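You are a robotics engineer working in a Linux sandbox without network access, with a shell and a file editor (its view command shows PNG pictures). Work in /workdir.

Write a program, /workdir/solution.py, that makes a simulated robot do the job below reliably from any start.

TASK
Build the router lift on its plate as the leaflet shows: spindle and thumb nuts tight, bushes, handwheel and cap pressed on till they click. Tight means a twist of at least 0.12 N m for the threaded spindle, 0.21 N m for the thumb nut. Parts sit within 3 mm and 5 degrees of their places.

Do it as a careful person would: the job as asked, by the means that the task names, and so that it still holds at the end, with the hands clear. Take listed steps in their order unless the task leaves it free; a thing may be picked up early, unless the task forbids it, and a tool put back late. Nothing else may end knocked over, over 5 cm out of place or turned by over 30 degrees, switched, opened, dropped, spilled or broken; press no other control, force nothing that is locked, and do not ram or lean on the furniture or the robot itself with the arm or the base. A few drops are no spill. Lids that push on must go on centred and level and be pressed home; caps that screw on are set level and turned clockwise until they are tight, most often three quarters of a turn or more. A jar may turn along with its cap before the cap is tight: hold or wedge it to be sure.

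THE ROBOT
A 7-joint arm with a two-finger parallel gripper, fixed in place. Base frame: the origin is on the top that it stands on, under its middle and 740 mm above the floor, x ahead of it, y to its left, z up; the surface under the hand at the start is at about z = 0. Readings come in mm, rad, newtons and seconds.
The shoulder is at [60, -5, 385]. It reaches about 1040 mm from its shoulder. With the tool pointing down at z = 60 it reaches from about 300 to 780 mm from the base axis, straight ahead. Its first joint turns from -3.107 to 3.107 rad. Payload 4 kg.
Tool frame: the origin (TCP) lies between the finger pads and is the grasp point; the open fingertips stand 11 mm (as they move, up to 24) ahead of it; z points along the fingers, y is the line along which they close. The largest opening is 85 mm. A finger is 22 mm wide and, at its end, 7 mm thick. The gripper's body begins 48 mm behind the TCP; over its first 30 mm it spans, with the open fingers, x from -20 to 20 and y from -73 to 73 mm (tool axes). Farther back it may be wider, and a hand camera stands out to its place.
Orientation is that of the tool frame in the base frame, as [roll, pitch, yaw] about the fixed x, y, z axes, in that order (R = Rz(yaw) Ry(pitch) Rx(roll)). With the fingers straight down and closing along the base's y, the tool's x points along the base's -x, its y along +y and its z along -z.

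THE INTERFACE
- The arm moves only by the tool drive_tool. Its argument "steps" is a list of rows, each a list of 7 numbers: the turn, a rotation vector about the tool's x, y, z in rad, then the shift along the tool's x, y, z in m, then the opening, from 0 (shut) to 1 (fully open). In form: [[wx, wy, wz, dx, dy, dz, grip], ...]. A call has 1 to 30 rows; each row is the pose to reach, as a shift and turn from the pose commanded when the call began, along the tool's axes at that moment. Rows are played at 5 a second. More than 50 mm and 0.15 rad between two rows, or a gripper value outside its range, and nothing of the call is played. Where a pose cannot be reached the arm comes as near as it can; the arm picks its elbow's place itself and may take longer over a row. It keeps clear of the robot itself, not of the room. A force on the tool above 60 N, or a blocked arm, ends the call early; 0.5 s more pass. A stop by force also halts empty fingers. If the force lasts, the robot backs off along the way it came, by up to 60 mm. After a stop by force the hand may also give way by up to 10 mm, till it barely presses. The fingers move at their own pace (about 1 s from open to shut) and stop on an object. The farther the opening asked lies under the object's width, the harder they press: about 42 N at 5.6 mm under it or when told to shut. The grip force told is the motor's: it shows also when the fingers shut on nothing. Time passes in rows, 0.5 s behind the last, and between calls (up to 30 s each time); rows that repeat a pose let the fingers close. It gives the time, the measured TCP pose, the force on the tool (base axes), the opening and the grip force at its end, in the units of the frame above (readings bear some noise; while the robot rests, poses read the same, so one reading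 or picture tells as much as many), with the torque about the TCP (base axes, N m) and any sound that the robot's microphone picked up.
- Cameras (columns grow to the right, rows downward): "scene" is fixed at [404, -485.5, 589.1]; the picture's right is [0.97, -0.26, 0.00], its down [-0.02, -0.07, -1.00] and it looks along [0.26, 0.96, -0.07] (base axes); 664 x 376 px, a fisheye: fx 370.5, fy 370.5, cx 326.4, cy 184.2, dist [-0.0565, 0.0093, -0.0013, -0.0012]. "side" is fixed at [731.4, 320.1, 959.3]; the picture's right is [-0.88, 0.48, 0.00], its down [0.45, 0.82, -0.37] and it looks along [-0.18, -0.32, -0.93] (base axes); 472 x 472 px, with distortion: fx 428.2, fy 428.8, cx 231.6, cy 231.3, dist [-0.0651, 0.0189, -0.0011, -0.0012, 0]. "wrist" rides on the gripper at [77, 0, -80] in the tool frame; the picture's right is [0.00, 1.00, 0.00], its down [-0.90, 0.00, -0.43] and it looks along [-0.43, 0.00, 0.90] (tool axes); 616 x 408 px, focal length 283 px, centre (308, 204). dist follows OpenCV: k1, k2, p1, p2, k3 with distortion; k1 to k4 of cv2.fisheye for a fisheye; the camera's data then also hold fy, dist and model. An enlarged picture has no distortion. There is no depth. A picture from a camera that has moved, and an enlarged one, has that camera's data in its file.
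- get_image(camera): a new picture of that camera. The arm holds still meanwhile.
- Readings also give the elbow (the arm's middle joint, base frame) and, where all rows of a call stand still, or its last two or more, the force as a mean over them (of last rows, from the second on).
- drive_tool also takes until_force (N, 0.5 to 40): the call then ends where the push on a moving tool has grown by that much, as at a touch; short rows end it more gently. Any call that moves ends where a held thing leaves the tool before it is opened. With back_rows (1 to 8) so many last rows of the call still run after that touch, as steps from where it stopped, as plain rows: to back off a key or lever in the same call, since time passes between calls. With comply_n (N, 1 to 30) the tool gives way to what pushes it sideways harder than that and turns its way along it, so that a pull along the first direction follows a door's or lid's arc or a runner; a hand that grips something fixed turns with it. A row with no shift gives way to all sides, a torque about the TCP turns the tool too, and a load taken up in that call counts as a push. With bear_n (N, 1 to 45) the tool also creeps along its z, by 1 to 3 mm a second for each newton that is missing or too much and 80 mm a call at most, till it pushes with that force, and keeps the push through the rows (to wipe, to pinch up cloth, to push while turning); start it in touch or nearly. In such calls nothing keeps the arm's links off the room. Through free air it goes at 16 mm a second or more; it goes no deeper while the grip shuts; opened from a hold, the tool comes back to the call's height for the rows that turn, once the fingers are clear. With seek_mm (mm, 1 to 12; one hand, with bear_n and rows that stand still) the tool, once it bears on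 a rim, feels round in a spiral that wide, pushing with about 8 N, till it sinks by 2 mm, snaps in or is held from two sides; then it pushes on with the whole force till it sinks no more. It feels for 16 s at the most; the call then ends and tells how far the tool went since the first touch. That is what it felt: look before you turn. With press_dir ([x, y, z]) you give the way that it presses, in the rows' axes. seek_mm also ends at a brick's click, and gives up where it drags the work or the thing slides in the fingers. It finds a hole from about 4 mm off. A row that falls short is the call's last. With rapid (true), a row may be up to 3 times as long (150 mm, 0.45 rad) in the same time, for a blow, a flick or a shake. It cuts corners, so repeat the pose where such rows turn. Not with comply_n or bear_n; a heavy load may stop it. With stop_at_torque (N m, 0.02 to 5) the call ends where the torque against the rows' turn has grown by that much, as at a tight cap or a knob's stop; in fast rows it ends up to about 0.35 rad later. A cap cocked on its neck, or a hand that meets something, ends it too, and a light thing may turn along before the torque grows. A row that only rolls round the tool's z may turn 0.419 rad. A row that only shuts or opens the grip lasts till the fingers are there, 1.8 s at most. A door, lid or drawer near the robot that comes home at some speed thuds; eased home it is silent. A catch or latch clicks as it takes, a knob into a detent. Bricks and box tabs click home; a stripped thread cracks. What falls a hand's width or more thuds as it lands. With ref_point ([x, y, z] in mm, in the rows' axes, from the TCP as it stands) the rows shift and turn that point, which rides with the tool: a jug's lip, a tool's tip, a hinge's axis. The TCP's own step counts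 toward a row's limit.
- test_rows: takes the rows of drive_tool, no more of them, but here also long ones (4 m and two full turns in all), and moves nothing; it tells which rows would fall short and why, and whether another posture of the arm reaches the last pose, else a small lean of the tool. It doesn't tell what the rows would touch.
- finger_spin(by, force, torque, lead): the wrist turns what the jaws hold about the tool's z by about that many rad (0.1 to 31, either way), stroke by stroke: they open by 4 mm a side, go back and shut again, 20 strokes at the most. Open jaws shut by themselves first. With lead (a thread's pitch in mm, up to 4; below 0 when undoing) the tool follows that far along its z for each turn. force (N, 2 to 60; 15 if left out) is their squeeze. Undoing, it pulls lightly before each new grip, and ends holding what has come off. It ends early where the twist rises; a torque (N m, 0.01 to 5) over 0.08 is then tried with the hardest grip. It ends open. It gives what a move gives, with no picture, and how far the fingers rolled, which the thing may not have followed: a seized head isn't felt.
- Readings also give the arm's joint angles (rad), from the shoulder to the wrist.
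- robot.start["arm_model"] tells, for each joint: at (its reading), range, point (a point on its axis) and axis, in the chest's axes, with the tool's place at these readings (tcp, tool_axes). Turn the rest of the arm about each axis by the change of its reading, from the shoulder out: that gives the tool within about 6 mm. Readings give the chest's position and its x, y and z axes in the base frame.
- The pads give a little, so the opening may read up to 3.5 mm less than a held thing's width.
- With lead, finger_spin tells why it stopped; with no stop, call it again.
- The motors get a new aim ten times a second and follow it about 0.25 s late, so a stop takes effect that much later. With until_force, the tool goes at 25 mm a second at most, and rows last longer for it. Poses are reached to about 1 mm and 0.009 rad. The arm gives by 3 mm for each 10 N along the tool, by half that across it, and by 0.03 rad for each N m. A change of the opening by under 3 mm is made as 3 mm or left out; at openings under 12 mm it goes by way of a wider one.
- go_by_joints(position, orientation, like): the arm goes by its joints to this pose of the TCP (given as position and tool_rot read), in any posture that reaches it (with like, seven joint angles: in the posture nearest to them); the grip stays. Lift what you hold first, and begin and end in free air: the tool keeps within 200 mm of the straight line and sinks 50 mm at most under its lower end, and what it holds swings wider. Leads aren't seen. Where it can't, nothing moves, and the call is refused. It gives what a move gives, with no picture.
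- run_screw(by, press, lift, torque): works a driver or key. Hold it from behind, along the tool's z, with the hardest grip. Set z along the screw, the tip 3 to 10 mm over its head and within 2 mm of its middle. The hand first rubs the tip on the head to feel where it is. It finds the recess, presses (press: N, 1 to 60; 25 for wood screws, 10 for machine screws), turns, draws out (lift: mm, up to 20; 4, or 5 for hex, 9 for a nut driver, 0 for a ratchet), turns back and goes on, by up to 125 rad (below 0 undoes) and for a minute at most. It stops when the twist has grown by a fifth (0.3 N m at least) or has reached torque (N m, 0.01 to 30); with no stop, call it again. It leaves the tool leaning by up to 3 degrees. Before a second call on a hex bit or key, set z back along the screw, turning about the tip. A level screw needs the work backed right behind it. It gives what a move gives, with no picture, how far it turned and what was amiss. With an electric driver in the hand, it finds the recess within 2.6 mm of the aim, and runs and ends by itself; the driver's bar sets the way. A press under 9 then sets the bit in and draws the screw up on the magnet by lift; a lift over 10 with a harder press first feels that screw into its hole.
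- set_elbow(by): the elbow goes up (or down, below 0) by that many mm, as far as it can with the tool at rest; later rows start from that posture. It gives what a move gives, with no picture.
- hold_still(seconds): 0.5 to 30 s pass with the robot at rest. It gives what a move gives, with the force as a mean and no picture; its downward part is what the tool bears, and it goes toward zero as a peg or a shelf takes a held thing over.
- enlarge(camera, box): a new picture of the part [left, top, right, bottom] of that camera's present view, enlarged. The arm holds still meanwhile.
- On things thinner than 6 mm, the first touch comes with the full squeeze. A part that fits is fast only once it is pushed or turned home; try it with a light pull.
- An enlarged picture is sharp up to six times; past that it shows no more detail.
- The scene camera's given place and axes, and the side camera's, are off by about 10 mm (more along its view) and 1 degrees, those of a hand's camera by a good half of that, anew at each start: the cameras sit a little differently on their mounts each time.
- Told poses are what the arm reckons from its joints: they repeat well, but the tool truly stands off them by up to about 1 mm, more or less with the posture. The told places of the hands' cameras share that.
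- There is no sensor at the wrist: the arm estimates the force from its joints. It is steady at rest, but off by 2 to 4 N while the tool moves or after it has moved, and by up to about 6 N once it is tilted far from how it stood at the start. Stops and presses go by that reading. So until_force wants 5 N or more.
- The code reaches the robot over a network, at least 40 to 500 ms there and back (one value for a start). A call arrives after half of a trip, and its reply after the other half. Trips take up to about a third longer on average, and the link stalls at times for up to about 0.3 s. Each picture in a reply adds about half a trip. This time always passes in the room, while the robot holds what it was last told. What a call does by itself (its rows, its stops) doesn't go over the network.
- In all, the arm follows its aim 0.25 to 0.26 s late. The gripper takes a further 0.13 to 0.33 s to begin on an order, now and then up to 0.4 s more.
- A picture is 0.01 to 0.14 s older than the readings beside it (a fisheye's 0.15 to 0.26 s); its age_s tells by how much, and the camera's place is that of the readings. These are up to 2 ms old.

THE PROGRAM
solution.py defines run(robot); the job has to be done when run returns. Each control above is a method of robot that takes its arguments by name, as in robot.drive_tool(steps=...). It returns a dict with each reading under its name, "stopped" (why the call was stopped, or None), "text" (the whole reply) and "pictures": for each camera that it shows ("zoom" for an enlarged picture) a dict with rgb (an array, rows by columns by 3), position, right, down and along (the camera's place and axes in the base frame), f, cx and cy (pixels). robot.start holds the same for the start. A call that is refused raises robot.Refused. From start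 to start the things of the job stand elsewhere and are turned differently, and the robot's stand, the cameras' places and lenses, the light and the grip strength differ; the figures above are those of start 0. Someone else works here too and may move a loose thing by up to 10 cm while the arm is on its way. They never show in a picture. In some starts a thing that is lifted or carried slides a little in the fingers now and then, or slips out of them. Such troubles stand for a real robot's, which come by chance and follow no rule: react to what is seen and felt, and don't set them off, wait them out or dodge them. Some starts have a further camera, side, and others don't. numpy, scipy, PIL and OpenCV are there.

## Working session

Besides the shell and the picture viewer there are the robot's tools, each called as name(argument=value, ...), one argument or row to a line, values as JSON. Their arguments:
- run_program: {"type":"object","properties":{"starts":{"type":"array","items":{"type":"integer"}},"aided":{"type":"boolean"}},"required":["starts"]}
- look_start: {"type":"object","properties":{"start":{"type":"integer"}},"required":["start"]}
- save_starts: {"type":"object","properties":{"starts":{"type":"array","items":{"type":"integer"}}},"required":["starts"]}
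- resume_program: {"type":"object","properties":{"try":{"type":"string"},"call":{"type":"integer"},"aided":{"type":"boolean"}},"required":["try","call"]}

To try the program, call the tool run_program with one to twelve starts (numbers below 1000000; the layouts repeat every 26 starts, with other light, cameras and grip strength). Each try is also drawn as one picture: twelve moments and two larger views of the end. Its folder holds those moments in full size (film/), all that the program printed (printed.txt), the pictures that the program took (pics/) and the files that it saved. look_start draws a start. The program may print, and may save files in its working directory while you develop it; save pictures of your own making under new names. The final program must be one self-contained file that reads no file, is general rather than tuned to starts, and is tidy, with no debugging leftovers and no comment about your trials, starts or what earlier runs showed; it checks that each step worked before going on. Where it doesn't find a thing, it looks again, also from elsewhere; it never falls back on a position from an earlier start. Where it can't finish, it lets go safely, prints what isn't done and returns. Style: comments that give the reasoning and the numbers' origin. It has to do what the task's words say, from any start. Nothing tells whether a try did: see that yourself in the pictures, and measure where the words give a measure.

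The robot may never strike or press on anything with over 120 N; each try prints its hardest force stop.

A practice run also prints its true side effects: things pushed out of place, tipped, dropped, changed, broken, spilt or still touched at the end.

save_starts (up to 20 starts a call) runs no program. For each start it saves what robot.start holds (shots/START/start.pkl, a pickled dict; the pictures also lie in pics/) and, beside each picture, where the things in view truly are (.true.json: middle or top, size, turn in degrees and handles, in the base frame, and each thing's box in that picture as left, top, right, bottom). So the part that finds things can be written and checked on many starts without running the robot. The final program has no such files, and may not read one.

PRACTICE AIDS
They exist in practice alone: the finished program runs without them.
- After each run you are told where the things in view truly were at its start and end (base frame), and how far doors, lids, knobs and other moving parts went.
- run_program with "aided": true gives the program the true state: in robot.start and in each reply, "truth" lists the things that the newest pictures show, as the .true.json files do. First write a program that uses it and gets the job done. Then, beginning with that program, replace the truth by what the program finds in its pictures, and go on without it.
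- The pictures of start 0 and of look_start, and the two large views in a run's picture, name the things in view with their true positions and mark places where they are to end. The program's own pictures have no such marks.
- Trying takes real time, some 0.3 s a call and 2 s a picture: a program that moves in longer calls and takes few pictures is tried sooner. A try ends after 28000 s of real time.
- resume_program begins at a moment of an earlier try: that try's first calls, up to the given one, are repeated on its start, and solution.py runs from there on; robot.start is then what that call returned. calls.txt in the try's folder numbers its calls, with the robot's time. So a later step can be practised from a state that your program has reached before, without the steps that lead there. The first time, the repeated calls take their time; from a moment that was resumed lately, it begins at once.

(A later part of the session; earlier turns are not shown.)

View /workdir/tmp/m.png

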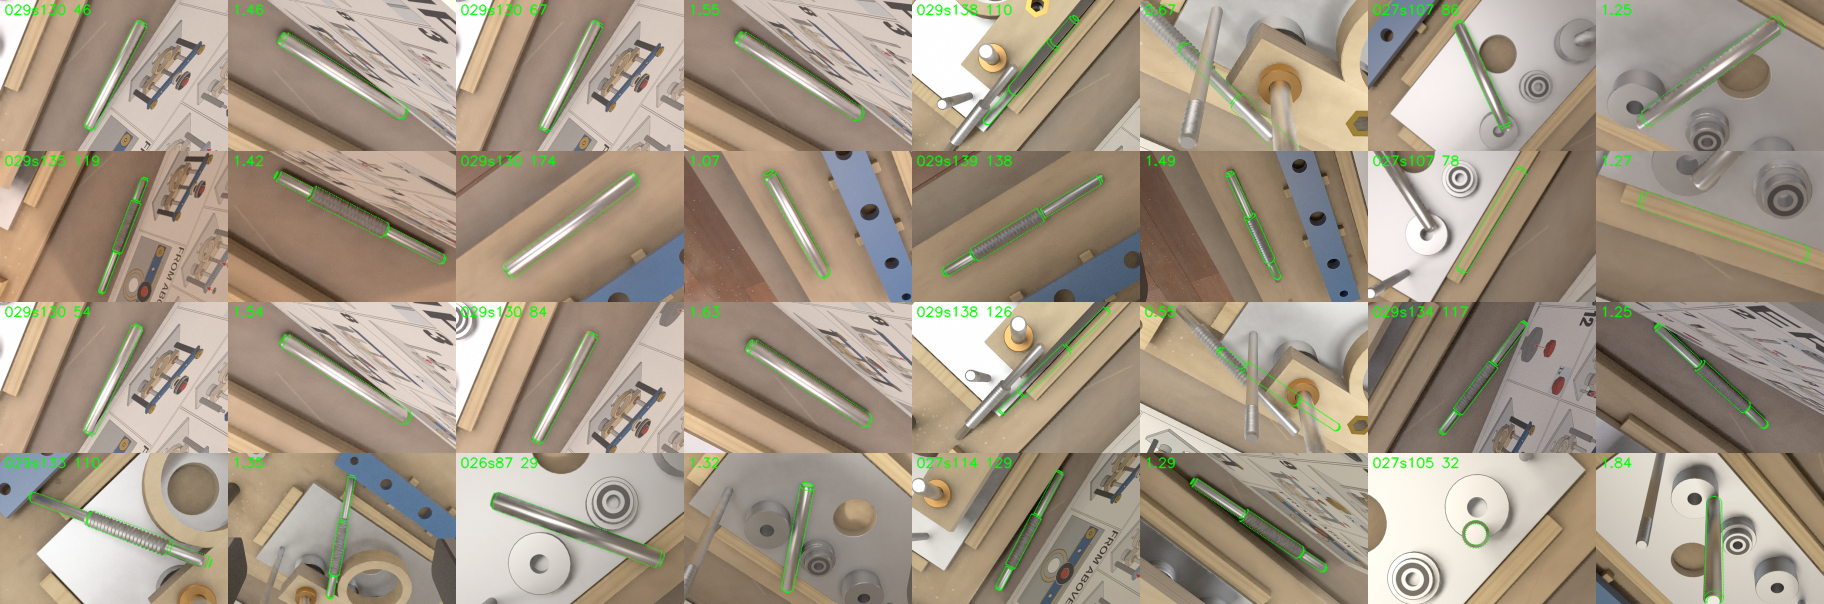

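```bash
cd /workdir/dev; ls; wc -l p*.py; cat final.py; cat unused.py
```

```text
c0.py
c1.py
c2.py
c3.py
c4.py
c5.py
c6.py
c7.py
c8.py
d1.py
d10.py
d11.py
d12.py
d13.py
d14.py
d15.py
d16.py
d17.py
d2.py
d3.py
d4.py
d5.py
d6.py
d7.py
d8.py
d9.py
dbg.py
ds.py
e1.py
e2.py
e3.py
ed.py
final.py
g1.py
g10.py
g11.py
g12.py
g13.py
g14.py
g15.py
g2.py
g3.py
g4.py
g5.py
g6.py
g7.py
g8.py
g9.py
h1.py
h2.py
h3.py
h4.py
h5.py
h6.py
h6m.py
h7.py
h8.py
lg.sh
lib0.py
m0.npy
mk.sh
mk11.sh
mont.py
off.py
ol.py
old1
p1_base.py
p2_vision.py
p3_plate.py
p4_parts.py
p5_job.old
p5_job.py
p6_run.py
par.sh
pl0.txt
pl1.txt
pl2.txt
pl3.txt
pl4.txt
pl5.txt
r1.py
s1.py
s2.py
s3.py
show.py
st1.py
t1.py
t10.py
t11.py
t11b.py
t12.py
t13.py
t2.py
t3.py
t4.py
t5.py
t6.py
t7.py
t8.py
t9.py
unused.py
x1.py
x10.py
x11.py
x12.py
x13.py
x14.py
x15.py
x2.py
x3.py
x4.py
x5.py
x6.py
x7.py
x8.py
x9.py
  279 p1_base.py
  336 p2_vision.py
   77 p3_plate.py
  145 p4_parts.py
  937 p5_job.py
   16 p6_run.py
 1790 total
import glob,re,sys
s=''.join(open(f).read() for f in sorted(glob.glob('/workdir/dev/p[0-9]_*.py')))
s=''.join(l for l in s.splitlines(True) if not re.match(r'\s*(note|say)\(',l))
s=s.replace(" @ shift(*np.r_[INJECT(self), 0])","")
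s=s.replace('        self.reply = reply\n','')
assert 'INJECT' not in s and 'note(' not in s and 'say(' not in s
open(sys.argv[1] if len(sys.argv)>1 else '/workdir/solution.py','w').write(s)
compile(s,'s','exec')
for i,l in enumerate(s.splitlines(),1):
    if len(l)>120: print(i,len(l),l.strip()[:60])
print(len(s.splitlines()),'lines')
import ast,sys,re
s=open('/tmp/final.py').read(); t=ast.parse(s)
loads={n.id for n in ast.walk(t) if isinstance(n,ast.Name) and isinstance(n.ctx,ast.Load)}|{n.attr for n in ast.walk(t) if isinstance(n,ast.Attribute) and isinstance(n.ctx,ast.Load)}
for n in ast.walk(t):
    if isinstance(n,(ast.FunctionDef,ast.ClassDef)) and n.name not in loads: print('def',n.name)
    if isinstance(n,(ast.Import,ast.ImportFrom)):
        for a in n.names:
            if (a.asname or a.name) not in loads: print('import',a.name)
    if isinstance(n,ast.Attribute) and isinstance(n.ctx,ast.Store) and n.attr not in loads: print('attr',n.attr)
    if isinstance(n,ast.FunctionDef):
        l={m.id for m in ast.walk(n) if isinstance(m,ast.Name) and isinstance(m.ctx,ast.Load)}
        for m in ast.walk(n):
            if isinstance(m,ast.Name) and isinstance(m.ctx,ast.Store) and m.id not in l and m.id!='_': print('var',n.name,m.id)
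        for a in n.args.args:
            if a.arg not in l and a.arg!='self': print('arg',n.name,a.arg)
for n in t.body:
    if isinstance(n,ast.Assign):
        for m in ast.walk(n):
            if isinstance(m,ast.Name) and isinstance(m.ctx,ast.Store) and m.id not in loads: print('const',m.id)
```

```bash
cd /workdir/dev; cat p1_base.py p2_vision.py
```

```text
"""Builds the router lift on its plate, step by step as the leaflet shows.

All seeing is done with the hand camera, by fitting the outlines of the known parts to the edges in
its pictures. The plate is found first and serves to calibrate the camera. Then each part is sighted,
taken, seen again in the fingers, felt into its place, pressed or screwed home, and checked by a look
from the side. A part that has slipped or been moved is looked for anew, and stood up if it has fallen.
"""
import re
from collections import namedtuple
from contextlib import suppress
from copy import copy
from functools import cache
from itertools import compress, islice, product
from operator import itemgetter

import cv2
import numpy as np
from scipy.optimize import least_squares
from scipy.spatial.transform import Rotation

first = itemgetter(0)
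UP = np.array([0.0, 0.0, 1.0])

# ---------------------------------------------------------------- poses (4 x 4, mm and rad)


def frame(position=(0, 0, 0), turn=(0, 0, 0)):
    """A pose from a position and a rotation vector or matrix."""
    pose = np.eye(4)
    turn = np.asarray(turn, float)
    pose[:3, :3] = turn if turn.ndim == 2 else Rotation.from_rotvec(turn).as_matrix()
    pose[:3, 3] = position
    return pose


def shift(x=0.0, y=0.0, z=0.0):
    return frame((x, y, z))


def spin(angle):
    return frame(turn=(0, 0, angle))


def inverse(pose):
    return frame(-pose[:3, :3].T @ pose[:3, 3], pose[:3, :3].T)


def apply(pose, points):
    return np.asarray(points, float) @ pose[:3, :3].T + pose[:3, 3]


def turn_of(pose):
    return Rotation.from_matrix(pose[:3, :3]).as_rotvec()


def heading(pose):
    """The direction of a pose's x axis, seen from above."""
    return np.arctan2(pose[1, 0], pose[0, 0])


def slant(pose):
    """The angle between a pose's z axis and the vertical."""
    return np.arccos(min(1.0, abs(pose[2, 2])))


def level(angle):
    """The level unit vector with this heading."""
    return np.array([np.cos(angle), np.sin(angle), 0.0])


def wrap(angle):
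    return (angle + np.pi) % (2 * np.pi) - np.pi


def between(start, end, share):
    """The pose that lies this share of the straight way from one pose to another."""
    step = inverse(start) @ end
    return start @ frame(step[:3, 3] * share, turn_of(step) * share)


def tool_down(position, yaw, lean=0.0):
    """Fingers down and the camera towards `yaw`; they lean about their closing line,
    the tips going towards the camera's side for lean > 0."""
    return shift(*position) @ spin(yaw) @ frame(turn=(np.pi, 0, 0)) @ frame(turn=(0, lean, 0))


def lean_of(tool):
    return np.arcsin(tool[2, 0])


def at_height(pose, z):
    return shift(z=z - pose[2, 3]) @ pose


# ---------------------------------------------------------------- the arm

FULL_OPENING = 85.0
# The hand camera in the tool frame, as told: columns right, down, along; pitched by 25.5 degrees.
TOLD_MOUNT = frame((77, 0, -79.5)) @ frame(turn=(0, np.radians(-25.5), 0)) @ spin(np.pi / 2)
SHOULDER = np.array([60.0, 0.0, 385.0])
# From the arm's model: the wrist lies 310 mm behind the TCP. Upper arm and forearm hold it 262 to
# 715 mm from the shoulder while the elbow stays 0.1 rad and more off its limits.
WRIST, UPPER_ARM, FOREARM, NEAREST, FARTHEST = 310.0, 421.0, 314.0, 262.0, 715.0
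# At this height of the TCP the hand is well above the leaflet, and the camera sees the whole board.
HIGH = 430.0


class Trouble(Exception):
    """A step did not work out."""


def fingertip(opening):
    """How far the tips stand ahead of the TCP. They swing on 57 mm links: 11 mm ahead when
    open, 24 mm when shut."""
    return np.sqrt(57.15 ** 2 - (opening / 2 - 5.5) ** 2) - 32.6


def stretch(pose):
    """How far the wrist is from the shoulder."""
    return np.linalg.norm(apply(pose, (0, 0, -WRIST)) - SHOULDER)


def outward(point):
    """The heading from the shoulder to a point."""
    return np.arctan2(point[1] - SHOULDER[1], point[0] - SHOULDER[0])


def plain_joints(pose):
    """The joint angles for a tool's pose in the plain posture: elbow up, straight over the line
    from shoulder to wrist. There the arm sweeps least of the room."""
    wrist, length = apply(pose, (0, 0, -WRIST)), np.clip(stretch(pose), NEAREST, FARTHEST)
    bend = np.arccos((length ** 2 - UPPER_ARM ** 2 - FOREARM ** 2) / (2 * UPPER_ARM * FOREARM))
    pitch = np.arccos((wrist - SHOULDER)[2] / stretch(pose)) - np.arcsin(np.sin(bend) * FOREARM / length)
    rest = inverse(spin(outward(wrist)) @ frame(turn=(0, pitch + bend, 0))) @ pose @ spin(np.pi)
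    twist = wrap(2 * np.arctan2(rest[1, 2], rest[0, 2])) / 2
    nod = np.arctan2(rest[:3, 2] @ level(twist), rest[2, 2])
    roll = heading(inverse(spin(twist) @ frame(turn=(0, nod, 0))) @ rest)
    return np.array([outward(wrist), pitch, 0, bend, -twist, nod, -roll])


def reachable(pose):
    """Whether the plain posture gets there, 0.1 rad off the ends of the last two joints (2.04, 3.05)."""
    return NEAREST <= stretch(pose) <= FARTHEST and (abs(plain_joints(pose)[5:]) < (1.94, 2.95)).all()


def within_reach(pose):
    """The pose, raised or drawn towards the shoulder as far as need be."""
    while stretch(pose) < NEAREST:
        pose = shift(z=3) @ pose
    while stretch(pose) > FARTHEST:
        pose = shift(*-3 * level(outward(pose[:, 3]))) @ pose
    return pose


def overhead(pose):
    """High above a pose, with the fingers straight down."""
    return within_reach(tool_down((*pose[:2, 3], HIGH), heading(pose)))


class Arm:
    """Moves the tool through absolute poses. drive_tool counts from the pose last commanded,
    which is not told, so that pose is tracked as `aim`."""

    def __init__(self, robot):
        self.robot = robot
        self.opening, self.mount = FULL_OPENING, TOLD_MOUNT
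        self.clicked = self.dropped = False
        self.whole_picture = robot.get_image(camera="wrist")["pictures"]["wrist"]
        self.take(robot.start)
        self.aim = self.pose

    def take(self, reply):
        """Keeps a reply's readings, and whether it tells of a click or of a lost part."""
        self.reply = reply
        self.pose = frame(reply["position"], Rotation.from_euler("xyz", reply["tool_rot"]).as_matrix())
        self.width, self.joints, self.force = reply["grip_width"], reply["joint angles"], reply["ft_force"]
        self.clicked |= bool(re.search("heard:.*(snap|click)", reply["text"]))
        self.dropped |= "left the tool" in reply["text"]
        return reply

    def call(self, name, **arguments):
        """Any control that moves the arm by itself; the aim is then where the tool stands."""
        try:
            reply = self.take(getattr(self.robot, name)(**arguments))
        except self.robot.Refused as refusal:
            raise Trouble(f"{name} was refused: {refusal}") from None
        self.aim = self.pose
        return reply

    def play(self, poses, **options):
        """Plays poses as rows, 30 to a call. Tells whether a touch that was asked for ended them."""
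        grip = float(np.clip(self.opening / FULL_OPENING, 0, 1))
        for begin in range(0, len(poses), 30):
            path = [self.aim] + poses[begin:begin + 30]
            steps = [inverse(self.aim) @ pose for pose in path[1:]]
            rows = [[*turn_of(step).tolist(), *(step[:3, 3] / 1000).tolist(), grip] for step in steps]
            reply = self.call("drive_tool", steps=rows, **options)
            stopped = reply["stopped"] or ("out of reach" if "out of reach" in reply["text"] else None)
            if not stopped:
                self.aim = self.pose if "bear_n" in options else path[-1]
            elif "until_force" in options and "force" in stopped:
                # After a touch the commanded pose lies on the rows' line, as far along as the tool got.
                passed = [between(a, b, share) for a, b in zip(path, path[1:]) for share in np.linspace(0, 1, 21)]
                self.aim = min(passed, key=lambda pose: np.linalg.norm(pose[:3, 3] - self.pose[:3, 3]))
                return True
            else:
                raise Trouble(f"the arm stopped: {stopped}")
        return False

    def rows(self, goals, step):
        """Poses along straight lines through the goals, at most `step` mm and 0.12 rad apart.
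        The last is repeated, so that the arm comes to rest."""
        poses, last = [], self.aim
        for goal in goals:
            way = inverse(last) @ goal
            count = int(np.ceil(max(np.linalg.norm(way[:3, 3]) / step, np.linalg.norm(turn_of(way)) / 0.12, 1)))
            poses += [between(last, goal, (k + 1) / count) for k in range(count)]
            last = goal
        return poses + [last]

    def move(self, *goals, step=40.0):
        """A move through free air."""
        self.play(self.rows(goals, step))
        # Readings scatter by 0.3 mm: a difference of that size corrects the tracked aim only by half.
        # Above twice the force reading's error, a difference is the arm giving way instead.
        small = np.linalg.norm(self.aim[:3, 3] - self.pose[:3, 3]) < 1
        if np.linalg.norm(self.force) < 12:
            self.aim = between(self.aim, self.pose, 0.5 if small else 1)

    def feel(self, goal, step, force=7.0):
        """A move that ends at a touch. Tells whether there was one."""
        return self.play(self.rows([goal], step), until_force=force)

    def bear(self, goal):
        """A level move on which the tool bears straight down with 10 N."""
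        self.play(self.rows([self.aim, goal], 8), bear_n=10, press_dir=(-self.aim[2, :3]).tolist())

    def seek(self):
        """Bears down on a rim and feels round for the hole."""
        still = [0.0] * 6 + [self.opening / FULL_OPENING]
        self.call("drive_tool", steps=[still] * 2, bear_n=10, seek_mm=4, press_dir=(-self.aim[2, :3]).tolist())

    def set_opening(self, opening):
        self.opening = min(opening, FULL_OPENING)
        self.play([self.aim] * 2)

    def go_plainly(self, goal):
        """Goes by the joints to the plain posture. The way is not straight, so this is for high up."""
        reply = self.call("go_by_joints", position=goal[:3, 3].tolist(), like=plain_joints(goal).tolist(),
                          orientation=Rotation.from_matrix(goal[:3, :3]).as_euler("xyz").tolist())
        if reply["stopped"]:
            raise Trouble(f"the arm stopped: {reply['stopped']}")

    def survey(self):
        """All that the hand camera sees, twice enlarged and put together from four pictures."""
        height, width = (size // 2 for size in self.whole_picture["rgb"].shape[:2])
        tiles = [self.robot.enlarge(camera="wrist", box=[x, y, x + width, y + height])["pictures"]["zoom"]
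                 for y in (0, height) for x in (0, width)]
        upper, lower = (stitched(left["rgb"], right["rgb"], 1) for left, right in (tiles[:2], tiles[2:]))
        return View({**tiles[0], "rgb": stitched(upper, lower, 0)}, self.mount)

    def look(self, points=None, margin=8.0):
        """A picture from the hand camera, enlarged round these points (base frame) if given."""
        if points is None:
            picture = self.robot.get_image(camera="wrist")["pictures"]["wrist"]
        else:
            whole = self.whole_picture
            height, width = whole["rgb"].shape[:2]
            seen = apply(inverse(self.pose @ self.mount), points)
            depth = np.maximum(seen[:, 2:], 20)
            pixels = seen[:, :2] / depth * whole["f"] + (whole["cx"], whole["cy"])
            low = (pixels - margin * whole["f"] / depth).min(0)
            high = (pixels + margin * whole["f"] / depth).max(0)
            # Past six times an enlargement shows nothing new.
            size = np.array([width, height]) * np.clip(max((high - low) / (width, height)), 1 / 6, 0.99)
            corner = np.clip((low + high - size) / 2, 0, (width, height) - size)
            box = [int(v) for v in (*corner, *(corner + size))]
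            picture = self.robot.enlarge(camera="wrist", box=box)["pictures"]["zoom"]
        return View(picture, self.mount)


# ---------------------------------------------------------------- seeing: edges against outlines

# An outline with fewer points in the picture than this fits anywhere.
FEWEST_POINTS = 20


class Outline:
    """Points on a thing's sharp edges, with the edges' directions."""

    def __init__(self, points, tangents):
        self.points, self.tangents = np.asarray(points, float), np.asarray(tangents, float)

    def moved(self, pose):
        return Outline(apply(pose, self.points), self.tangents @ pose[:3, :3].T)

    def only(self, keep):
        return Outline(self.points[keep], self.tangents[keep])

    def seen_from(self, eye):
        return self


def circle(radius, z, x=0.0, y=0.0):
    count = int(np.clip(4 * radius, 32, 80))
    angle = (np.arange(count) + 0.5) * 2 * np.pi / count
    cos, sin, flat = np.cos(angle), np.sin(angle), np.zeros(count)
    return Outline(np.c_[x + radius * cos, y + radius * sin, z + flat], np.c_[-sin, cos, flat])


def line(start, end, spacing):
    start, end = np.array(start, float), np.array(end, float)
    length = np.linalg.norm(end - start)
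    count = max(2, int(length / spacing))
    share = (np.arange(count)[:, None] + 0.5) / count
    return Outline(start + share * (end - start), np.tile((end - start) / length, (count, 1)))


def polygon(corners, z, spacing=4.0):
    return join(line((*corners[k - 1], z), (*corners[k], z), spacing) for k in range(len(corners)))


def rectangle(x0, x1, y0, y1, z):
    return polygon([(x0, y0), (x1, y0), (x1, y1), (x0, y1)], z)


def join(outlines):
    outlines = list(outlines)
    return Outline(np.vstack([one.points for one in outlines]), np.vstack([one.tangents for one in outlines]))


def blur(image, sigma):
    return cv2.GaussianBlur(image, (0, 0), sigma)


def sample(image, pixels):
    """Values between pixels; zero outside the image."""
    flat = pixels.reshape(-1, pixels.shape[-2], 2).astype(np.float32)
    values = cv2.remap(image, flat[..., 0], flat[..., 1], cv2.INTER_LINEAR)
    return values.reshape(pixels.shape[:-1] + image.shape[2:])


def peaks(image, count, apart):
    """The highest values of an image, so many pixels apart, as (value, (column, row))."""
    image = image.copy()
    for _ in range(count):
        _, value, _, pixel = cv2.minMaxLoc(image)
        cv2.circle(image, pixel, apart, -1e9, -1)
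        yield value, pixel


def stitched(one, other, axis):
    """Two pictures side by side, the second's exposure matched to the first's along the seam."""
    gain = np.median((one.take(-1, axis) + 1.0) / (other.take(0, axis) + 1.0), axis=0)
    return np.concatenate([one, (other * gain).clip(0, 255).astype(np.uint8)], axis)


def edge_field(tones):
    """Each pixel's edge as (cos, sin) of twice its direction, scaled by the contrast round about.
    So faint and strong edges count alike, and it doesn't matter which side is the brighter: on
    bare metal that changes with every view. Also returns the gradient that grain alone makes."""
    gx, gy = (cv2.Sobel(tones, cv2.CV_32F, dx, 1 - dx, scale=0.125) for dx in (1, 0))
    xx, yy, xy = (gx * gx).sum(2), (gy * gy).sum(2), (gx * gy).sum(2)
    energy = xx + yy
    grain = max(float(np.sqrt(np.median(np.append(energy[energy > 0], 0)))), 0.015)
    field = np.dstack([xx - yy, 2 * xy]) / (blur(energy, 2.5) + (3 * grain) ** 2)[..., None]
    return field.astype(np.float32), grain


def doubled(normals):
    """Directions in the form that the edge field has."""
    return np.c_[normals[:, 0] ** 2 - normals[:, 1] ** 2, 2 * normals[:, 0] * normals[:, 1]]


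class View:
    """One picture of the hand camera, with the tool's pose at that moment."""

    def __init__(self, picture, mount):
        self.rgb = picture["rgb"]
        axes = np.array([picture["right"], picture["down"], picture["along"]], float).T
        # The picture tells its pose more finely than the joint readings do.
        self.tool = frame(picture["position"], Rotation.from_matrix(axes).as_matrix()) @ inverse(TOLD_MOUNT)
        self.camera = self.tool @ mount
        self.focal = picture["f"]
        self.centre = np.array([picture["cx"], picture["cy"]]) - 0.5
        # The root evens out the grain of dark and bright places.
        self.tones = blur(np.sqrt(self.rgb.astype(np.float32) + 4), 0.9)
        self.field, self.grain = edge_field(self.tones)
        self.news = np.ones(self.rgb.shape[:2], np.float32)

    def shifted(self, way):
        """The same picture, as if the camera had stood so much farther."""
        view = copy(self)
        view.camera = shift(*way) @ self.camera
        return view

    def project(self, points, camera=None):
        seen = apply(inverse(self.camera if camera is None else camera), points)
        return seen[..., :2] / np.maximum(seen[..., 2:], 1.0) * self.focal + self.centre

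    def on_plane(self, pixels, z):
        """The points of a level plane that show at these pixels."""
        slopes = (np.asarray(pixels) - self.centre) / self.focal
        rays = slopes @ self.camera[:3, :2].T + self.camera[:3, 2]
        return self.camera[:3, 3] + rays * (z - self.camera[2, 3]) / rays[..., 2:]

    def changes_since(self, before, z):
        """Compares this picture with an earlier one from the same place. `news` then tells where
        edges have come or gone; returns pixels amid those places, the plainest first."""
        height, width = self.rgb.shape[:2]
        pixels = np.dstack(np.meshgrid(np.arange(width), np.arange(height)))
        # Details only, as the exposure varies. The hand is back within 2 mm of its place: the room
        # is matched by way of the plane, give or take the plate's play, and the fingers, which go
        # along, as they are. The sharpness varies too, so an edge may gain or lose a third.
        now, then = (view.tones - blur(view.tones, 4) for view in (self, before))
        excess, slack, there = np.inf, np.ones((3, 3), np.uint8), before.project(self.on_plane(pixels, z))
        for old in [sample(then, there + play) for play in ((0, 0), (2, 0), (-2, 0), (0, 2), (0, -2))] + [then]:
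            high, low = cv2.dilate(old, slack), cv2.erode(old, slack)
            beyond = (np.maximum(now - high, low - now) - np.maximum(high, -low) / 3).clip(0)
            excess = np.minimum(excess, blur(np.linalg.norm(beyond, axis=2), 2))
        # In units of 0.25 tones, which grain and faint shadows stay under.
        excess = (excess - 3 * np.median(excess)) / 0.25
        self.news = cv2.dilate(excess.clip(0, 1), np.ones((7, 7), np.uint8))
        amount = blur((excess - 1).clip(0, 4), 10)
        self.patches = cv2.connectedComponents(np.uint8(amount > 0.1))[1]
        return [pixel for score, pixel in peaks(amount, 40, 50) if score > 0.2]

    def patch(self, pixel):
        """The same picture, with no other change than the patch in which such a pixel lies."""
        view = copy(self)
        view.news = self.news * (self.patches == self.patches[pixel[::-1]])
        return view

    def novelty(self, thing, pose):
        """How much of a thing's outline lies where the picture has changed."""
        pixels = self.project(apply(pose, self.outline_of(thing, pose).points))
        return float(sample(self.news, pixels).mean()) if len(pixels) else 0.0

    def inside(self, pixels, border=3):
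        height, width = self.rgb.shape[:2]
        return ((pixels >= border) & (pixels < (width - border, height - border))).all(-1)

    def pixels_per_mm(self, points):
        return self.focal / max(float(np.median(apply(inverse(self.camera), points)[..., 2])), 20.0)

    def outline_of(self, thing, pose):
        """The edges of a thing at this pose that lie in the picture, in its own frame.
        Edges that run towards the camera have no direction there and are left out."""
        eye = apply(inverse(pose), self.camera[:3, 3])
        outline = thing.seen_from(eye)
        rays = outline.points - eye
        across = abs((rays * outline.tangents).sum(1)) < 0.96 * np.linalg.norm(rays, axis=1)
        return outline.only(across & self.inside(self.project(apply(pose, outline.points))))

    def trace(self, outline):
        """Where an outline (base frame) shows, and its unit normals there."""
        pixels = self.project(outline.points)
        along = self.project(outline.points + 0.1 * outline.tangents) - pixels
        along /= np.linalg.norm(along, axis=1, keepdims=True) + 1e-12
        return pixels, np.c_[along[:, 1], -along[:, 0]]

    def edges_near(self, outline, reach):
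        """For each point the clearest edge within `reach` mm that runs its way:
        (where, normal, whether there is one)."""
        pixels, normals = self.trace(outline)
        span = max(reach * self.pixels_per_mm(outline.points), 1.5)
        offsets = np.arange(-np.ceil(span) - 1, np.ceil(span) + 1.1, 0.5)
        probes = pixels[:, None] + normals[:, None] * offsets[:, None]
        slope = np.linalg.norm(np.gradient(sample(self.tones, probes), 0.5, axis=1), axis=2)
        aligned = (sample(self.field, probes) * doubled(normals)[:, None]).sum(2)
        left, middle, right = slope[:, :-2], slope[:, 1:-1], slope[:, 2:]
        peak = (middle >= left) & (middle > right) & (middle > 2.5 * self.grain) & (aligned[:, 1:-1] > 0.2)
        worth = np.sqrt(middle) * peak * np.exp(-(offsets[1:-1] / span) ** 2) * (abs(offsets[1:-1]) <= span)
        rows, best = np.arange(len(pixels)), worth.argmax(1)
        a, b, c = left[rows, best], middle[rows, best], right[rows, best]
        offset = offsets[1:-1][best] + 0.25 * np.clip((a - c) / (a - 2 * b + c - 1e-9), -1, 1)
        found = (worth[rows, best] > 0) & self.inside(pixels, span + 3)
        return pixels + normals * offset[:, None], normals, found

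    def share(self, thing, pose):
        """How much of a thing's outline lies on edges, to a quarter of a mm or a pixel."""
        outline = self.outline_of(thing, pose).moved(pose)
        if len(outline.points) < FEWEST_POINTS:
            return 0.0
        near = max(0.25 * self.pixels_per_mm(outline.points), 0.8)
        edges, _, found = self.edges_near(outline, 0.3)
        return float(np.mean(found & (np.linalg.norm(edges - self.project(outline.points), axis=1) < near)))

    def agreement(self, thing, pose):
        """How well the picture's shading runs the way of a thing's lines, from -1 to 1."""
        outline = self.outline_of(thing, pose).moved(pose)
        if len(outline.points) < FEWEST_POINTS:
            return 0.0
        pixels, normals = self.trace(outline)
        field = blur(self.field, 0.5 * self.pixels_per_mm(outline.points))
        return float((sample(field, pixels) * doubled(normals)).sum(1).mean())

    def from_above(self, centre, half, grid):
        """The edge field of a square of the level plane through `centre`, as a map."""
        steps = np.arange(-half, half + 1) * grid
        x, y = np.meshgrid(centre[0] + steps, centre[1] + steps)
        pixels = self.project(np.dstack([x, y, np.full(x.shape, centre[2])]))
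        fine = self.pixels_per_mm([centre]) * grid
        tones = sample(blur(self.tones, 0.4 * fine) if fine > 1.5 else self.tones, pixels)
        valid = cv2.erode(self.inside(pixels).astype(np.uint8), np.ones((5, 5), np.uint8))
        field = blur(edge_field(tones)[0] * (valid * sample(self.news, pixels))[..., None], 0.8)
        return field / np.maximum(np.linalg.norm(field, axis=2, keepdims=True), 1)


def nudged(pose, change, axes=None):
    """A pose shifted along, and turned about, the axes of a frame (its own, if none is given)."""
    axes = pose if axes is None else axes
    return axes @ frame(change[:3], change[3:]) @ inverse(axes) @ pose


def softened(misses, knee):
    """Misses for least squares: beyond the knee they grow only slowly, so wrong edges weigh little."""
    return np.sign(misses) * np.sqrt(np.log1p((misses / knee) ** 2)) * knee


def minimise(costs, values, rounds=15):
    """Least squares in steps from the given values, which are in units of their expected errors."""
    return values + least_squares(lambda step: costs(values + step), np.zeros(len(values)), max_nfev=rounds).x


def scan(view, thing, attitudes, centre, span, grid, count):
    """The best places for a thing within `span` of a centre, as (score, pose). Each attitude is
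    a pose of the thing about that centre; its outline, cast from the camera onto the level plane
    through the centre, is slid over the picture's map of that plane."""
    eye, stencils = view.camera[:3, 3], []
    for attitude in attitudes:
        pose = shift(*centre) @ attitude
        outline = thing.seen_from(apply(inverse(pose), eye)).moved(pose)
        here, ahead = (eye[:2] + (points - eye)[:, :2] * (centre[2] - eye[2]) / (points - eye)[:, 2:]
                       for points in (outline.points, outline.points + outline.tangents))
        # An edge weighs as much as it is long on the map.
        weights = -doubled(ahead - here) / (np.linalg.norm(ahead - here, axis=1, keepdims=True) + 1e-6)
        stencils.append((np.round((here - centre[:2]) / grid).astype(int), weights))
    margin, half = max(int(abs(cells).max()) for cells, _ in stencils), int(span / grid)
    field = view.from_above(centre, half + margin, grid)
    best = np.full((2 * half + 1,) * 2, -np.inf, np.float32)
    which = np.zeros(best.shape, int)
    for index, (cells, weights) in enumerate(stencils):
        stencil = np.zeros((2 * margin + 1, 2 * margin + 1, 2), np.float32)
        np.add.at(stencil, (cells[:, 1] + margin, cells[:, 0] + margin), weights)
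        # Edges that fall together count once. A cell counts for the pose by what it shows above
        # the 0.3 that clutter gives, so that neither large nor small outlines are favoured.
        stencil /= np.maximum(np.linalg.norm(stencil, axis=2, keepdims=True), 1)
        score = cv2.matchTemplate(field, stencil, cv2.TM_CCORR) - 0.3 * np.linalg.norm(stencil, axis=2).sum()
        which[score > best] = index
        best = np.maximum(best, score)
    return [(score, shift((column - half) * grid, (row - half) * grid) @ shift(*centre) @ attitudes[which[row, column]])
            for score, (column, row) in peaks(best, count, 3)]


def sweep(view, thing, pose, spans, pitch, axes=None):
    """Tries a thing's outline on a grid of nudges of its pose, up to `spans` (3 shifts, 3 turns),
    so fine that its points move by `pitch` mm from one to the next. Returns the best pose."""
    outline = view.outline_of(thing, pose)
    if len(outline.points) < FEWEST_POINTS:
        return pose
    pixels, normals = view.trace(outline.moved(pose))
    scale = view.pixels_per_mm(apply(pose, outline.points))
    motions, grids = [], []
    for axis in np.flatnonzero(spans):
        change = np.eye(6)[axis] * spans[axis]
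        motion = (view.project(apply(nudged(pose, change, axes), outline.points))
                  - view.project(apply(nudged(pose, -change, axes), outline.points))) / 2
        steps = int(np.ceil(np.linalg.norm(motion, axis=1).max() / scale / pitch))
        motions.append(motion / spans[axis])
        grids.append(np.linspace(-spans[axis], spans[axis], 2 * steps + 1))
    changes = np.stack(np.meshgrid(*grids), -1).reshape(-1, len(grids))
    field = blur(view.field, max(0.6 * pitch * scale, 0.5))
    wanted, motions = doubled(normals), np.array(motions)
    scores = np.concatenate([
        (sample(field, pixels + np.tensordot(changes[k:k + 4000], motions, 1)) * wanted).sum((1, 2))
        for k in range(0, len(changes), 4000)])
    best = np.zeros(6)
    best[np.flatnonzero(spans)] = changes[scores.argmax()]
    return nudged(pose, best, axes)


def refine(views, thing, pose, doubts, reaches=(0.6, 0.4, 0.3), prior=None, axes=None):
    """Fits a thing's pose to the edges near its outline, within shrinking reaches (mm). `doubts`
    tells how far each of the six nudges may be expected to go from the prior pose (0: not at all)."""
    doubts = np.asarray(doubts, float)
    free = np.flatnonzero(doubts)
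    prior = pose if prior is None else prior
    axes = prior if axes is None else axes

    def posed(values):
        change = np.zeros(6)
        change[free] = values * doubts[free]
        return nudged(prior, change, axes)

    away = inverse(axes) @ pose @ inverse(prior) @ axes
    values = np.r_[away[:3, 3], turn_of(away)][free] / doubts[free]
    for reach in reaches:
        pose, sights = posed(values), []
        for view in views:
            outline = view.outline_of(thing, pose)
            if len(outline.points) >= FEWEST_POINTS:
                edges, normals, found = view.edges_near(outline.moved(pose), reach)
                scale = view.pixels_per_mm(apply(pose, outline.points))
                sights.append((view, outline.points[found], edges[found], normals[found] / scale))

        def costs(nudges):
            # A point that misses by 0.3 mm costs as much as a nudge by one doubt.
            moved = posed(nudges)
            misses = [((view.project(apply(moved, points)) - edges) * normals).sum(1)
                      for view, points, edges, normals in sights]
            return np.concatenate([softened(miss, reach / 3) / 0.3 for miss in misses] + [nudges])

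        values = minimise(costs, values)
    return posed(values)
```

```bash
cd /workdir/dev; cat p3_plate.py p4_parts.py p6_run.py
```

```text
# ---------------------------------------------------------------- the plate and the camera's mount
# Sizes were measured with the hand camera. The plate's frame has its origin on the spindle's
# axis, level with the board that the kit lies on; x runs along the row of studs and bosses, and
# y points away from the router's hole, towards the leaflet.

BOARD_Z, PLATE_TOP = 20.0, 10.0
ROD_X, STUD_X = 60.0, 105.0
PLATE_RINGS = join([circle(20.1, PLATE_TOP, 0, -52), circle(13.3, 22), circle(16.4, 22)]
                   + [circle(radius, 30, x) for x in (-ROD_X, ROD_X) for radius in (6.25, 19.35)])
PLATE = join([PLATE_RINGS, rectangle(-125, 125, -100, 35, PLATE_TOP)])


def plate_in(view, spot):
    """The likeliest pose of the plate in a picture from high above a spot, as (share, pose)."""
    attitudes = [frame((0, 0, -PLATE_TOP), (0, 0, yaw)) for yaw in np.radians(np.arange(0, 360, 2))]
    fits = []
    for _, rough in scan(view, PLATE, attitudes, np.r_[spot, BOARD_Z + PLATE_TOP], 350, 2.5, 5):
        pose = refine([view], PLATE, rough, (10, 10, 10, 0, 0, 0.05), (8, 5, 3, 2))
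        fits.append((view.share(PLATE, pose), pose))
    return max(fits, key=first)


def find_plate(arm):
    """The plate's rough pose. Looks from further places until it shows."""
    for azimuth, radius in ((0, 540), (0.5, 520), (-0.5, 520), (0, 400), (0, 650), (1.1, 500), (-1.1, 500)):
        spot = radius * level(azimuth)[:2]
        arm.go_plainly(tool_down((*spot, HIGH), azimuth, 0.3))
        view = arm.look()
        share, pose = plate_in(view, spot)
        note("plate", view, PLATE, pose, share)
        if share > 0.45:
            return pose
    raise Trouble("the plate is not to be seen")


def calibrate(arm, plate):
    """Finds the hand camera's true mount (it is off by up to 10 mm) and the plate's exact pose.
    Turning the hand shows the camera's place across the tool, a second height its direction,
    and leaning its place along the tool. Returns the plate's pose."""
    # Expected errors: the mount's as told; the plate's of a first sight, but it lies level.
    doubts = np.array([8, 8, 8, 0.02, 0.02, 0.02, 30, 30, 10, 0.002, 0.002, 0.1])
    state, sights = np.zeros(12), []

    def unpack(values):
        return nudged(TOLD_MOUNT, values[:6] * doubts[:6]), nudged(plate, values[6:] * doubts[6:])

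    def costs(values):
        mount, pose = unpack(values)
        points = apply(pose, PLATE.points)
        misses = np.concatenate([((view.project(points, view.tool @ mount) - edges) * normals).sum(1)[found] / scale
                                 for view, scale, edges, normals, found in sights])
        return np.r_[softened(misses, 0.4) / 1.2, values]

    ahead = np.arctan2(plate[1, 3], plate[0, 3])
    stations = ((0, 290, 0), (1.5, 290, 0), (1.5, 185, 0), (0.75, 185, 0.4), (0, 185, 0),
                (0, 200, -0.3), (-0.75, 185, 0.4), (-1.5, 185, 0), (-1.5, 290, 0))
    for yaw, height, lean in stations:
        pose = unpack(state)[1]
        spot = apply(pose, (0, -20, height)) - height * np.tan(lean) / 2 * level(ahead + yaw)
        arm.move(tool_down(spot, ahead + yaw, lean))
        known = len(sights) > 2
        view = arm.look(apply(pose, PLATE_RINGS.points), 8 if known else 25)
        seen = sweep(view, PLATE, pose, (6, 6, 0, 0, 0, 0) if known else (24, 24, 0, 0, 0, 0.03), 1.0)
        seen = refine([view], PLATE, seen, (3, 3, 8, 0.02, 0.02, 0.02), (2.5, 1.5, 0.8, 0.5))
        seen = refine([view], PLATE_RINGS, seen, (1, 1, 1, 0.005, 0.005, 0.005), (0.5,))
        note("calib", view, PLATE, seen, view.share(PLATE_RINGS, seen), (inverse(pose) @ seen)[:3, 3])
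        if view.share(PLATE_RINGS, seen) > 0.35:
            placed = PLATE.moved(seen)
            sights.append((view, view.pixels_per_mm(placed.points), *view.edges_near(placed, 0.5)))
            state = minimise(costs, state, 25)
            arm.mount = unpack(state)[0]
    if len(sights) < 6:
        raise Trouble("the plate shows too poorly to calibrate the camera")
    plate = unpack(state)[1]
    return frame(plate[:3, 3], (0, 0, heading(plate)))


# ---------------------------------------------------------------- the parts


class Round:
    """A turned part. Its frame stands on the middle of its foot, with z up its axis.

    profile: the corners (radius, z) of its outside, from foot to top.
    bore: (radius, from z, to z) of its hole; marks: further rings that show on its faces.
    band: (from z, to z) of where the fingers take it. Their tips go no lower, as they would meet
    what it is set on, unless `deepest` tells how low they may go."""

    middle, lean, is_bar = (0, 0), 0.0, False

    def __init__(self, name, profile, band, bore=None, marks=(), either_way=False, deepest=None):
        self.name, self.band, self.bore, self.either_way = name, band, bore, either_way
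        self.profile, self.deepest = np.array(profile, float), band[0] if deepest is None else deepest
        self.radius, self.height = self.profile.max(0)
        self.width = 2 * self.radius_at(np.mean(band))
        self.mouth_radius = bore[0] if bore else self.radius
        rings = [corner for corner in profile if corner[0] > 0] + list(marks)
        if bore:
            rings += [(bore[0], z) for z in bore[1:]]
        self.rings = join(circle(*ring) for ring in rings)
        self.hull = self.rings.points
        self.solids = [self.hull]

    def radius_at(self, z):
        return np.interp(z, self.profile[:, 1], self.profile[:, 0], left=0, right=0)

    def seen_from(self, eye):
        """Its rings and flanks, as far as it doesn't hide them itself."""
        towards, distance = np.arctan2(eye[1], eye[0]), np.hypot(eye[0], eye[1])
        pieces = [self.rings]
        for (radius, low), (above, high) in zip(self.profile, self.profile[1:]):
            if radius == above < distance and high > low:
                for angle in towards + np.arccos(radius / distance) * np.array([-1, 1]):
                    spot = (radius * np.cos(angle), radius * np.sin(angle))
                    pieces.append(line((*spot, low), (*spot, high), 1.5))
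        outline = join(pieces)
        rays = eye - outline.points
        rays /= np.linalg.norm(rays, axis=1, keepdims=True)
        probes = outline.points[:, None] + rays[:, None] * np.geomspace(0.4, self.height + 2 * self.radius, 18)[:, None]
        out, z = np.hypot(probes[..., 0], probes[..., 1]), probes[..., 2]
        solid = out < self.radius_at(z) - 0.03
        if self.bore:
            solid &= (out > self.bore[0] + 0.03) | (z < self.bore[1]) | (z > self.bore[2])
        return outline.only(~solid.any(1))

    def attitudes(self):
        """Every way it may lie, tilt by tilt, so finely that its ends move 2.5 mm from one to the next."""
        size = np.hypot(self.radius, self.height / 2)
        for tilt in np.radians(np.arange(0, 91 if self.either_way else 181, 15)):
            count = max(1, int(2 * np.pi * np.sin(tilt) * size / 2.5))
            yield [spin(2 * np.pi * k / count) @ frame(turn=(0, tilt, 0)) for k in range(count)]


class Sheen:
    """Lines inside the outline of a long steel part that lies. Its flanks show but faintly, and any
    straight edge passes for them; but highlights run all along it, and a thread's crests across it.
    `worth` brings the agreement with these lines to the scale of an outline's share."""

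    def __init__(self, part, worth):
        self.part, self.worth = part, worth

    def seen_from(self, eye):
        pieces = []
        for (radius, low), (above, high) in zip(self.part.profile, self.part.profile[1:]):
            for angle in np.arctan2(eye[1], eye[0]) + np.array([-0.85, -0.3, 0.3, 0.85]) if radius == above else ():
                pieces.append(line(radius * level(angle) + low * UP, radius * level(angle) + high * UP, 3))
                if self.part is SPINDLE and radius == self.part.radius:
                    pieces[-1].tangents[:] = level(angle + np.pi / 2)
        return join(pieces)


class Bar:
    """A flat part that is taken across its width, at `middle`. Its frame is the plate's when it
    is in place, lifted to its underside. `pieces` are convex outlines that cover its top."""

    is_bar = True

    def __init__(self, name, top, pieces, middle, width, band, either_way, lean=0.0):
        self.name, self.top, self.middle, self.width, self.band = name, top, middle, width, band
        self.either_way, self.lean, self.height = either_way, lean, top.points[0, 2]
        self.deepest, self.mouth_radius = band[0], 11
        self.solids = [piece.points for piece in pieces]
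        self.hull = np.vstack([top.points, top.points * (1, 1, 0)])
        self.radius = np.hypot(*top.points[:, :2].T).max()

    def seen_from(self, eye):
        return self.top

    def attitudes(self):
        yield [spin(angle) for angle in np.arange(0, np.pi if self.either_way else 2 * np.pi, 2.5 / self.radius)]


def barrel(radius, low, high, bevel=(0.6, 0.6)):
    """The corners of a cylinder whose edges are bevelled by (width, height)."""
    return [(radius - bevel[0], low), (radius, low + bevel[1]), (radius, high - bevel[1]), (radius - bevel[0], high)]


def flanged(radius, length, flange, height):
    """The corners of a sleeve with a flange of a larger radius on top."""
    return barrel(radius, 0, length)[:2] + [(radius, length)] + barrel(flange, length, height)


def carriage(z=22):
    """A bar with the bushes' holes and the spindle's hexagon nut, and the router's ring in front."""
    ring, edge = circle(42.6, z, 0, -52), rectangle(-83, 83, -19, 26, z)
    sixths = np.arange(6) * np.pi / 3
    hexagons = [polygon(radius * np.c_[np.sin(sixths), np.cos(sixths)], z, 1.5) for radius in (11.1, 6.25)]
    top = join([circle(9.25, z, -ROD_X), circle(9.25, z, ROD_X), circle(32.35, z, 0, -52), *hexagons,
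                ring.only(ring.points[:, 1] < -21),
                edge.only((edge.points[:, 1] > -19) | (abs(edge.points[:, 0]) > 28))])
    return Bar("carriage", top, (ring, edge), (0, 2.3), 47.8, (11, 22), either_way=False, lean=0.15)


def bridge(z=10):
    """A bar with holes for the studs, the rods and the collar."""
    holes = ((4.56, -STUD_X), (6.68, -ROD_X), (8.2, 0), (6.68, ROD_X), (4.56, STUD_X))
    top = join([rectangle(-120, 120, -16, 16, z)] + [circle(radius, z, x) for radius, x in holes])
    return Bar("bridge", top, (top,), (0, 0), 32, (2, 10), either_way=True)


BEARING = Round("thrust bearing", barrel(12.95, 0, 12), (5.5, 11.4), (4.48, 0, 12),
                [(radius, z) for radius in (6.97, 10.45) for z in (0, 12)], either_way=True)
ROD = Round("guide rod", barrel(5.99, 0, 118, (1.5, 2.5)), (96, 115), either_way=True)
BUFFER = Round("rubber buffer", barrel(19.92, 0, 8), (1, 7.4), (6.55, 0, 8), either_way=True)
BUSH = Round("bush", flanged(8.96, 20, 12.5, 28), (20.6, 27.4), (6.3, 0, 28), deepest=18)
SPINDLE = Round("threaded spindle", [(2.8, 0), (3.98, 2), (3.98, 27.5), (5.97, 29.5), (5.97, 91), (3.98, 93),
                                     (3.98, 143), (2.8, 145)], (78, 90))
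TUBE = Round("pillar tube", barrel(8.96, 0, 108), (86, 107), (4.55, 0, 108), either_way=True)
COLLAR = Round("brass collar", flanged(7.97, 10, 11.95, 18), (11.5, 17.4), (4.25, 0, 18))
WASHER = Round("pillar washer", barrel(10.95, 0, 3), (0.6, 2.4), (4.4, 0, 3), either_way=True, deepest=-2.5)
SCALE = Round("scale ring", barrel(19.95, 0, 9), (2, 8.4), (4.4, 0, 9), either_way=True)
NUT = Round("thumb nut", flanged(7.97, 4, 14.65, 14), (4, 13.4), (4.2, 0, 14))
WHEEL = Round("handwheel", [(10.7, 0), (10.7, 20)] + barrel(27.95, 20, 35), (21, 34.4), (9.3, 27, 35))
CAP = Round("hub cap", [(9, 0), (9, 4), (12.98, 4), (12.98, 13), (0, 16)], (5.5, 13))
CARRIAGE, BRIDGE = carriage(), bridge()
SHEENS = {ROD: Sheen(ROD, 0.75), SPINDLE: Sheen(SPINDLE, 1.5)}
# What is fixed on the plate, in the plate's heights.
CUP = Round("cup", [(16.95, 10), (16.95, 21.4), (16.4, 22)], (10, 21), (13.3, 18, 22))
BOSS = Round("boss", [(19.92, 10), (19.92, 29.4), (19.35, 30)], (10, 29), (6.25, 10, 30))
STUD = Round("stud", [(3.95, 10), (3.95, 138.5), (3.05, 140)], (10, 138))


def run(robot):
    arm, done = Arm(robot), 0
    try:
        arm.move(at_height(arm.pose, HIGH))
        builder = Builder(arm, calibrate(arm, find_plate(arm)))
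        while done < len(STEPS):
            builder.install(done)
            done += 1
    except Trouble as reason:
        print(f"Stopped, because {reason}. Not done:", ", ".join(step.part.name for step in STEPS[done:]))
    else:
        print("The router lift is built.")
    with suppress(Trouble):
        arm.move(within_reach(at_height(arm.aim, max(arm.aim[2, 3], 260))), overhead(arm.aim))
```

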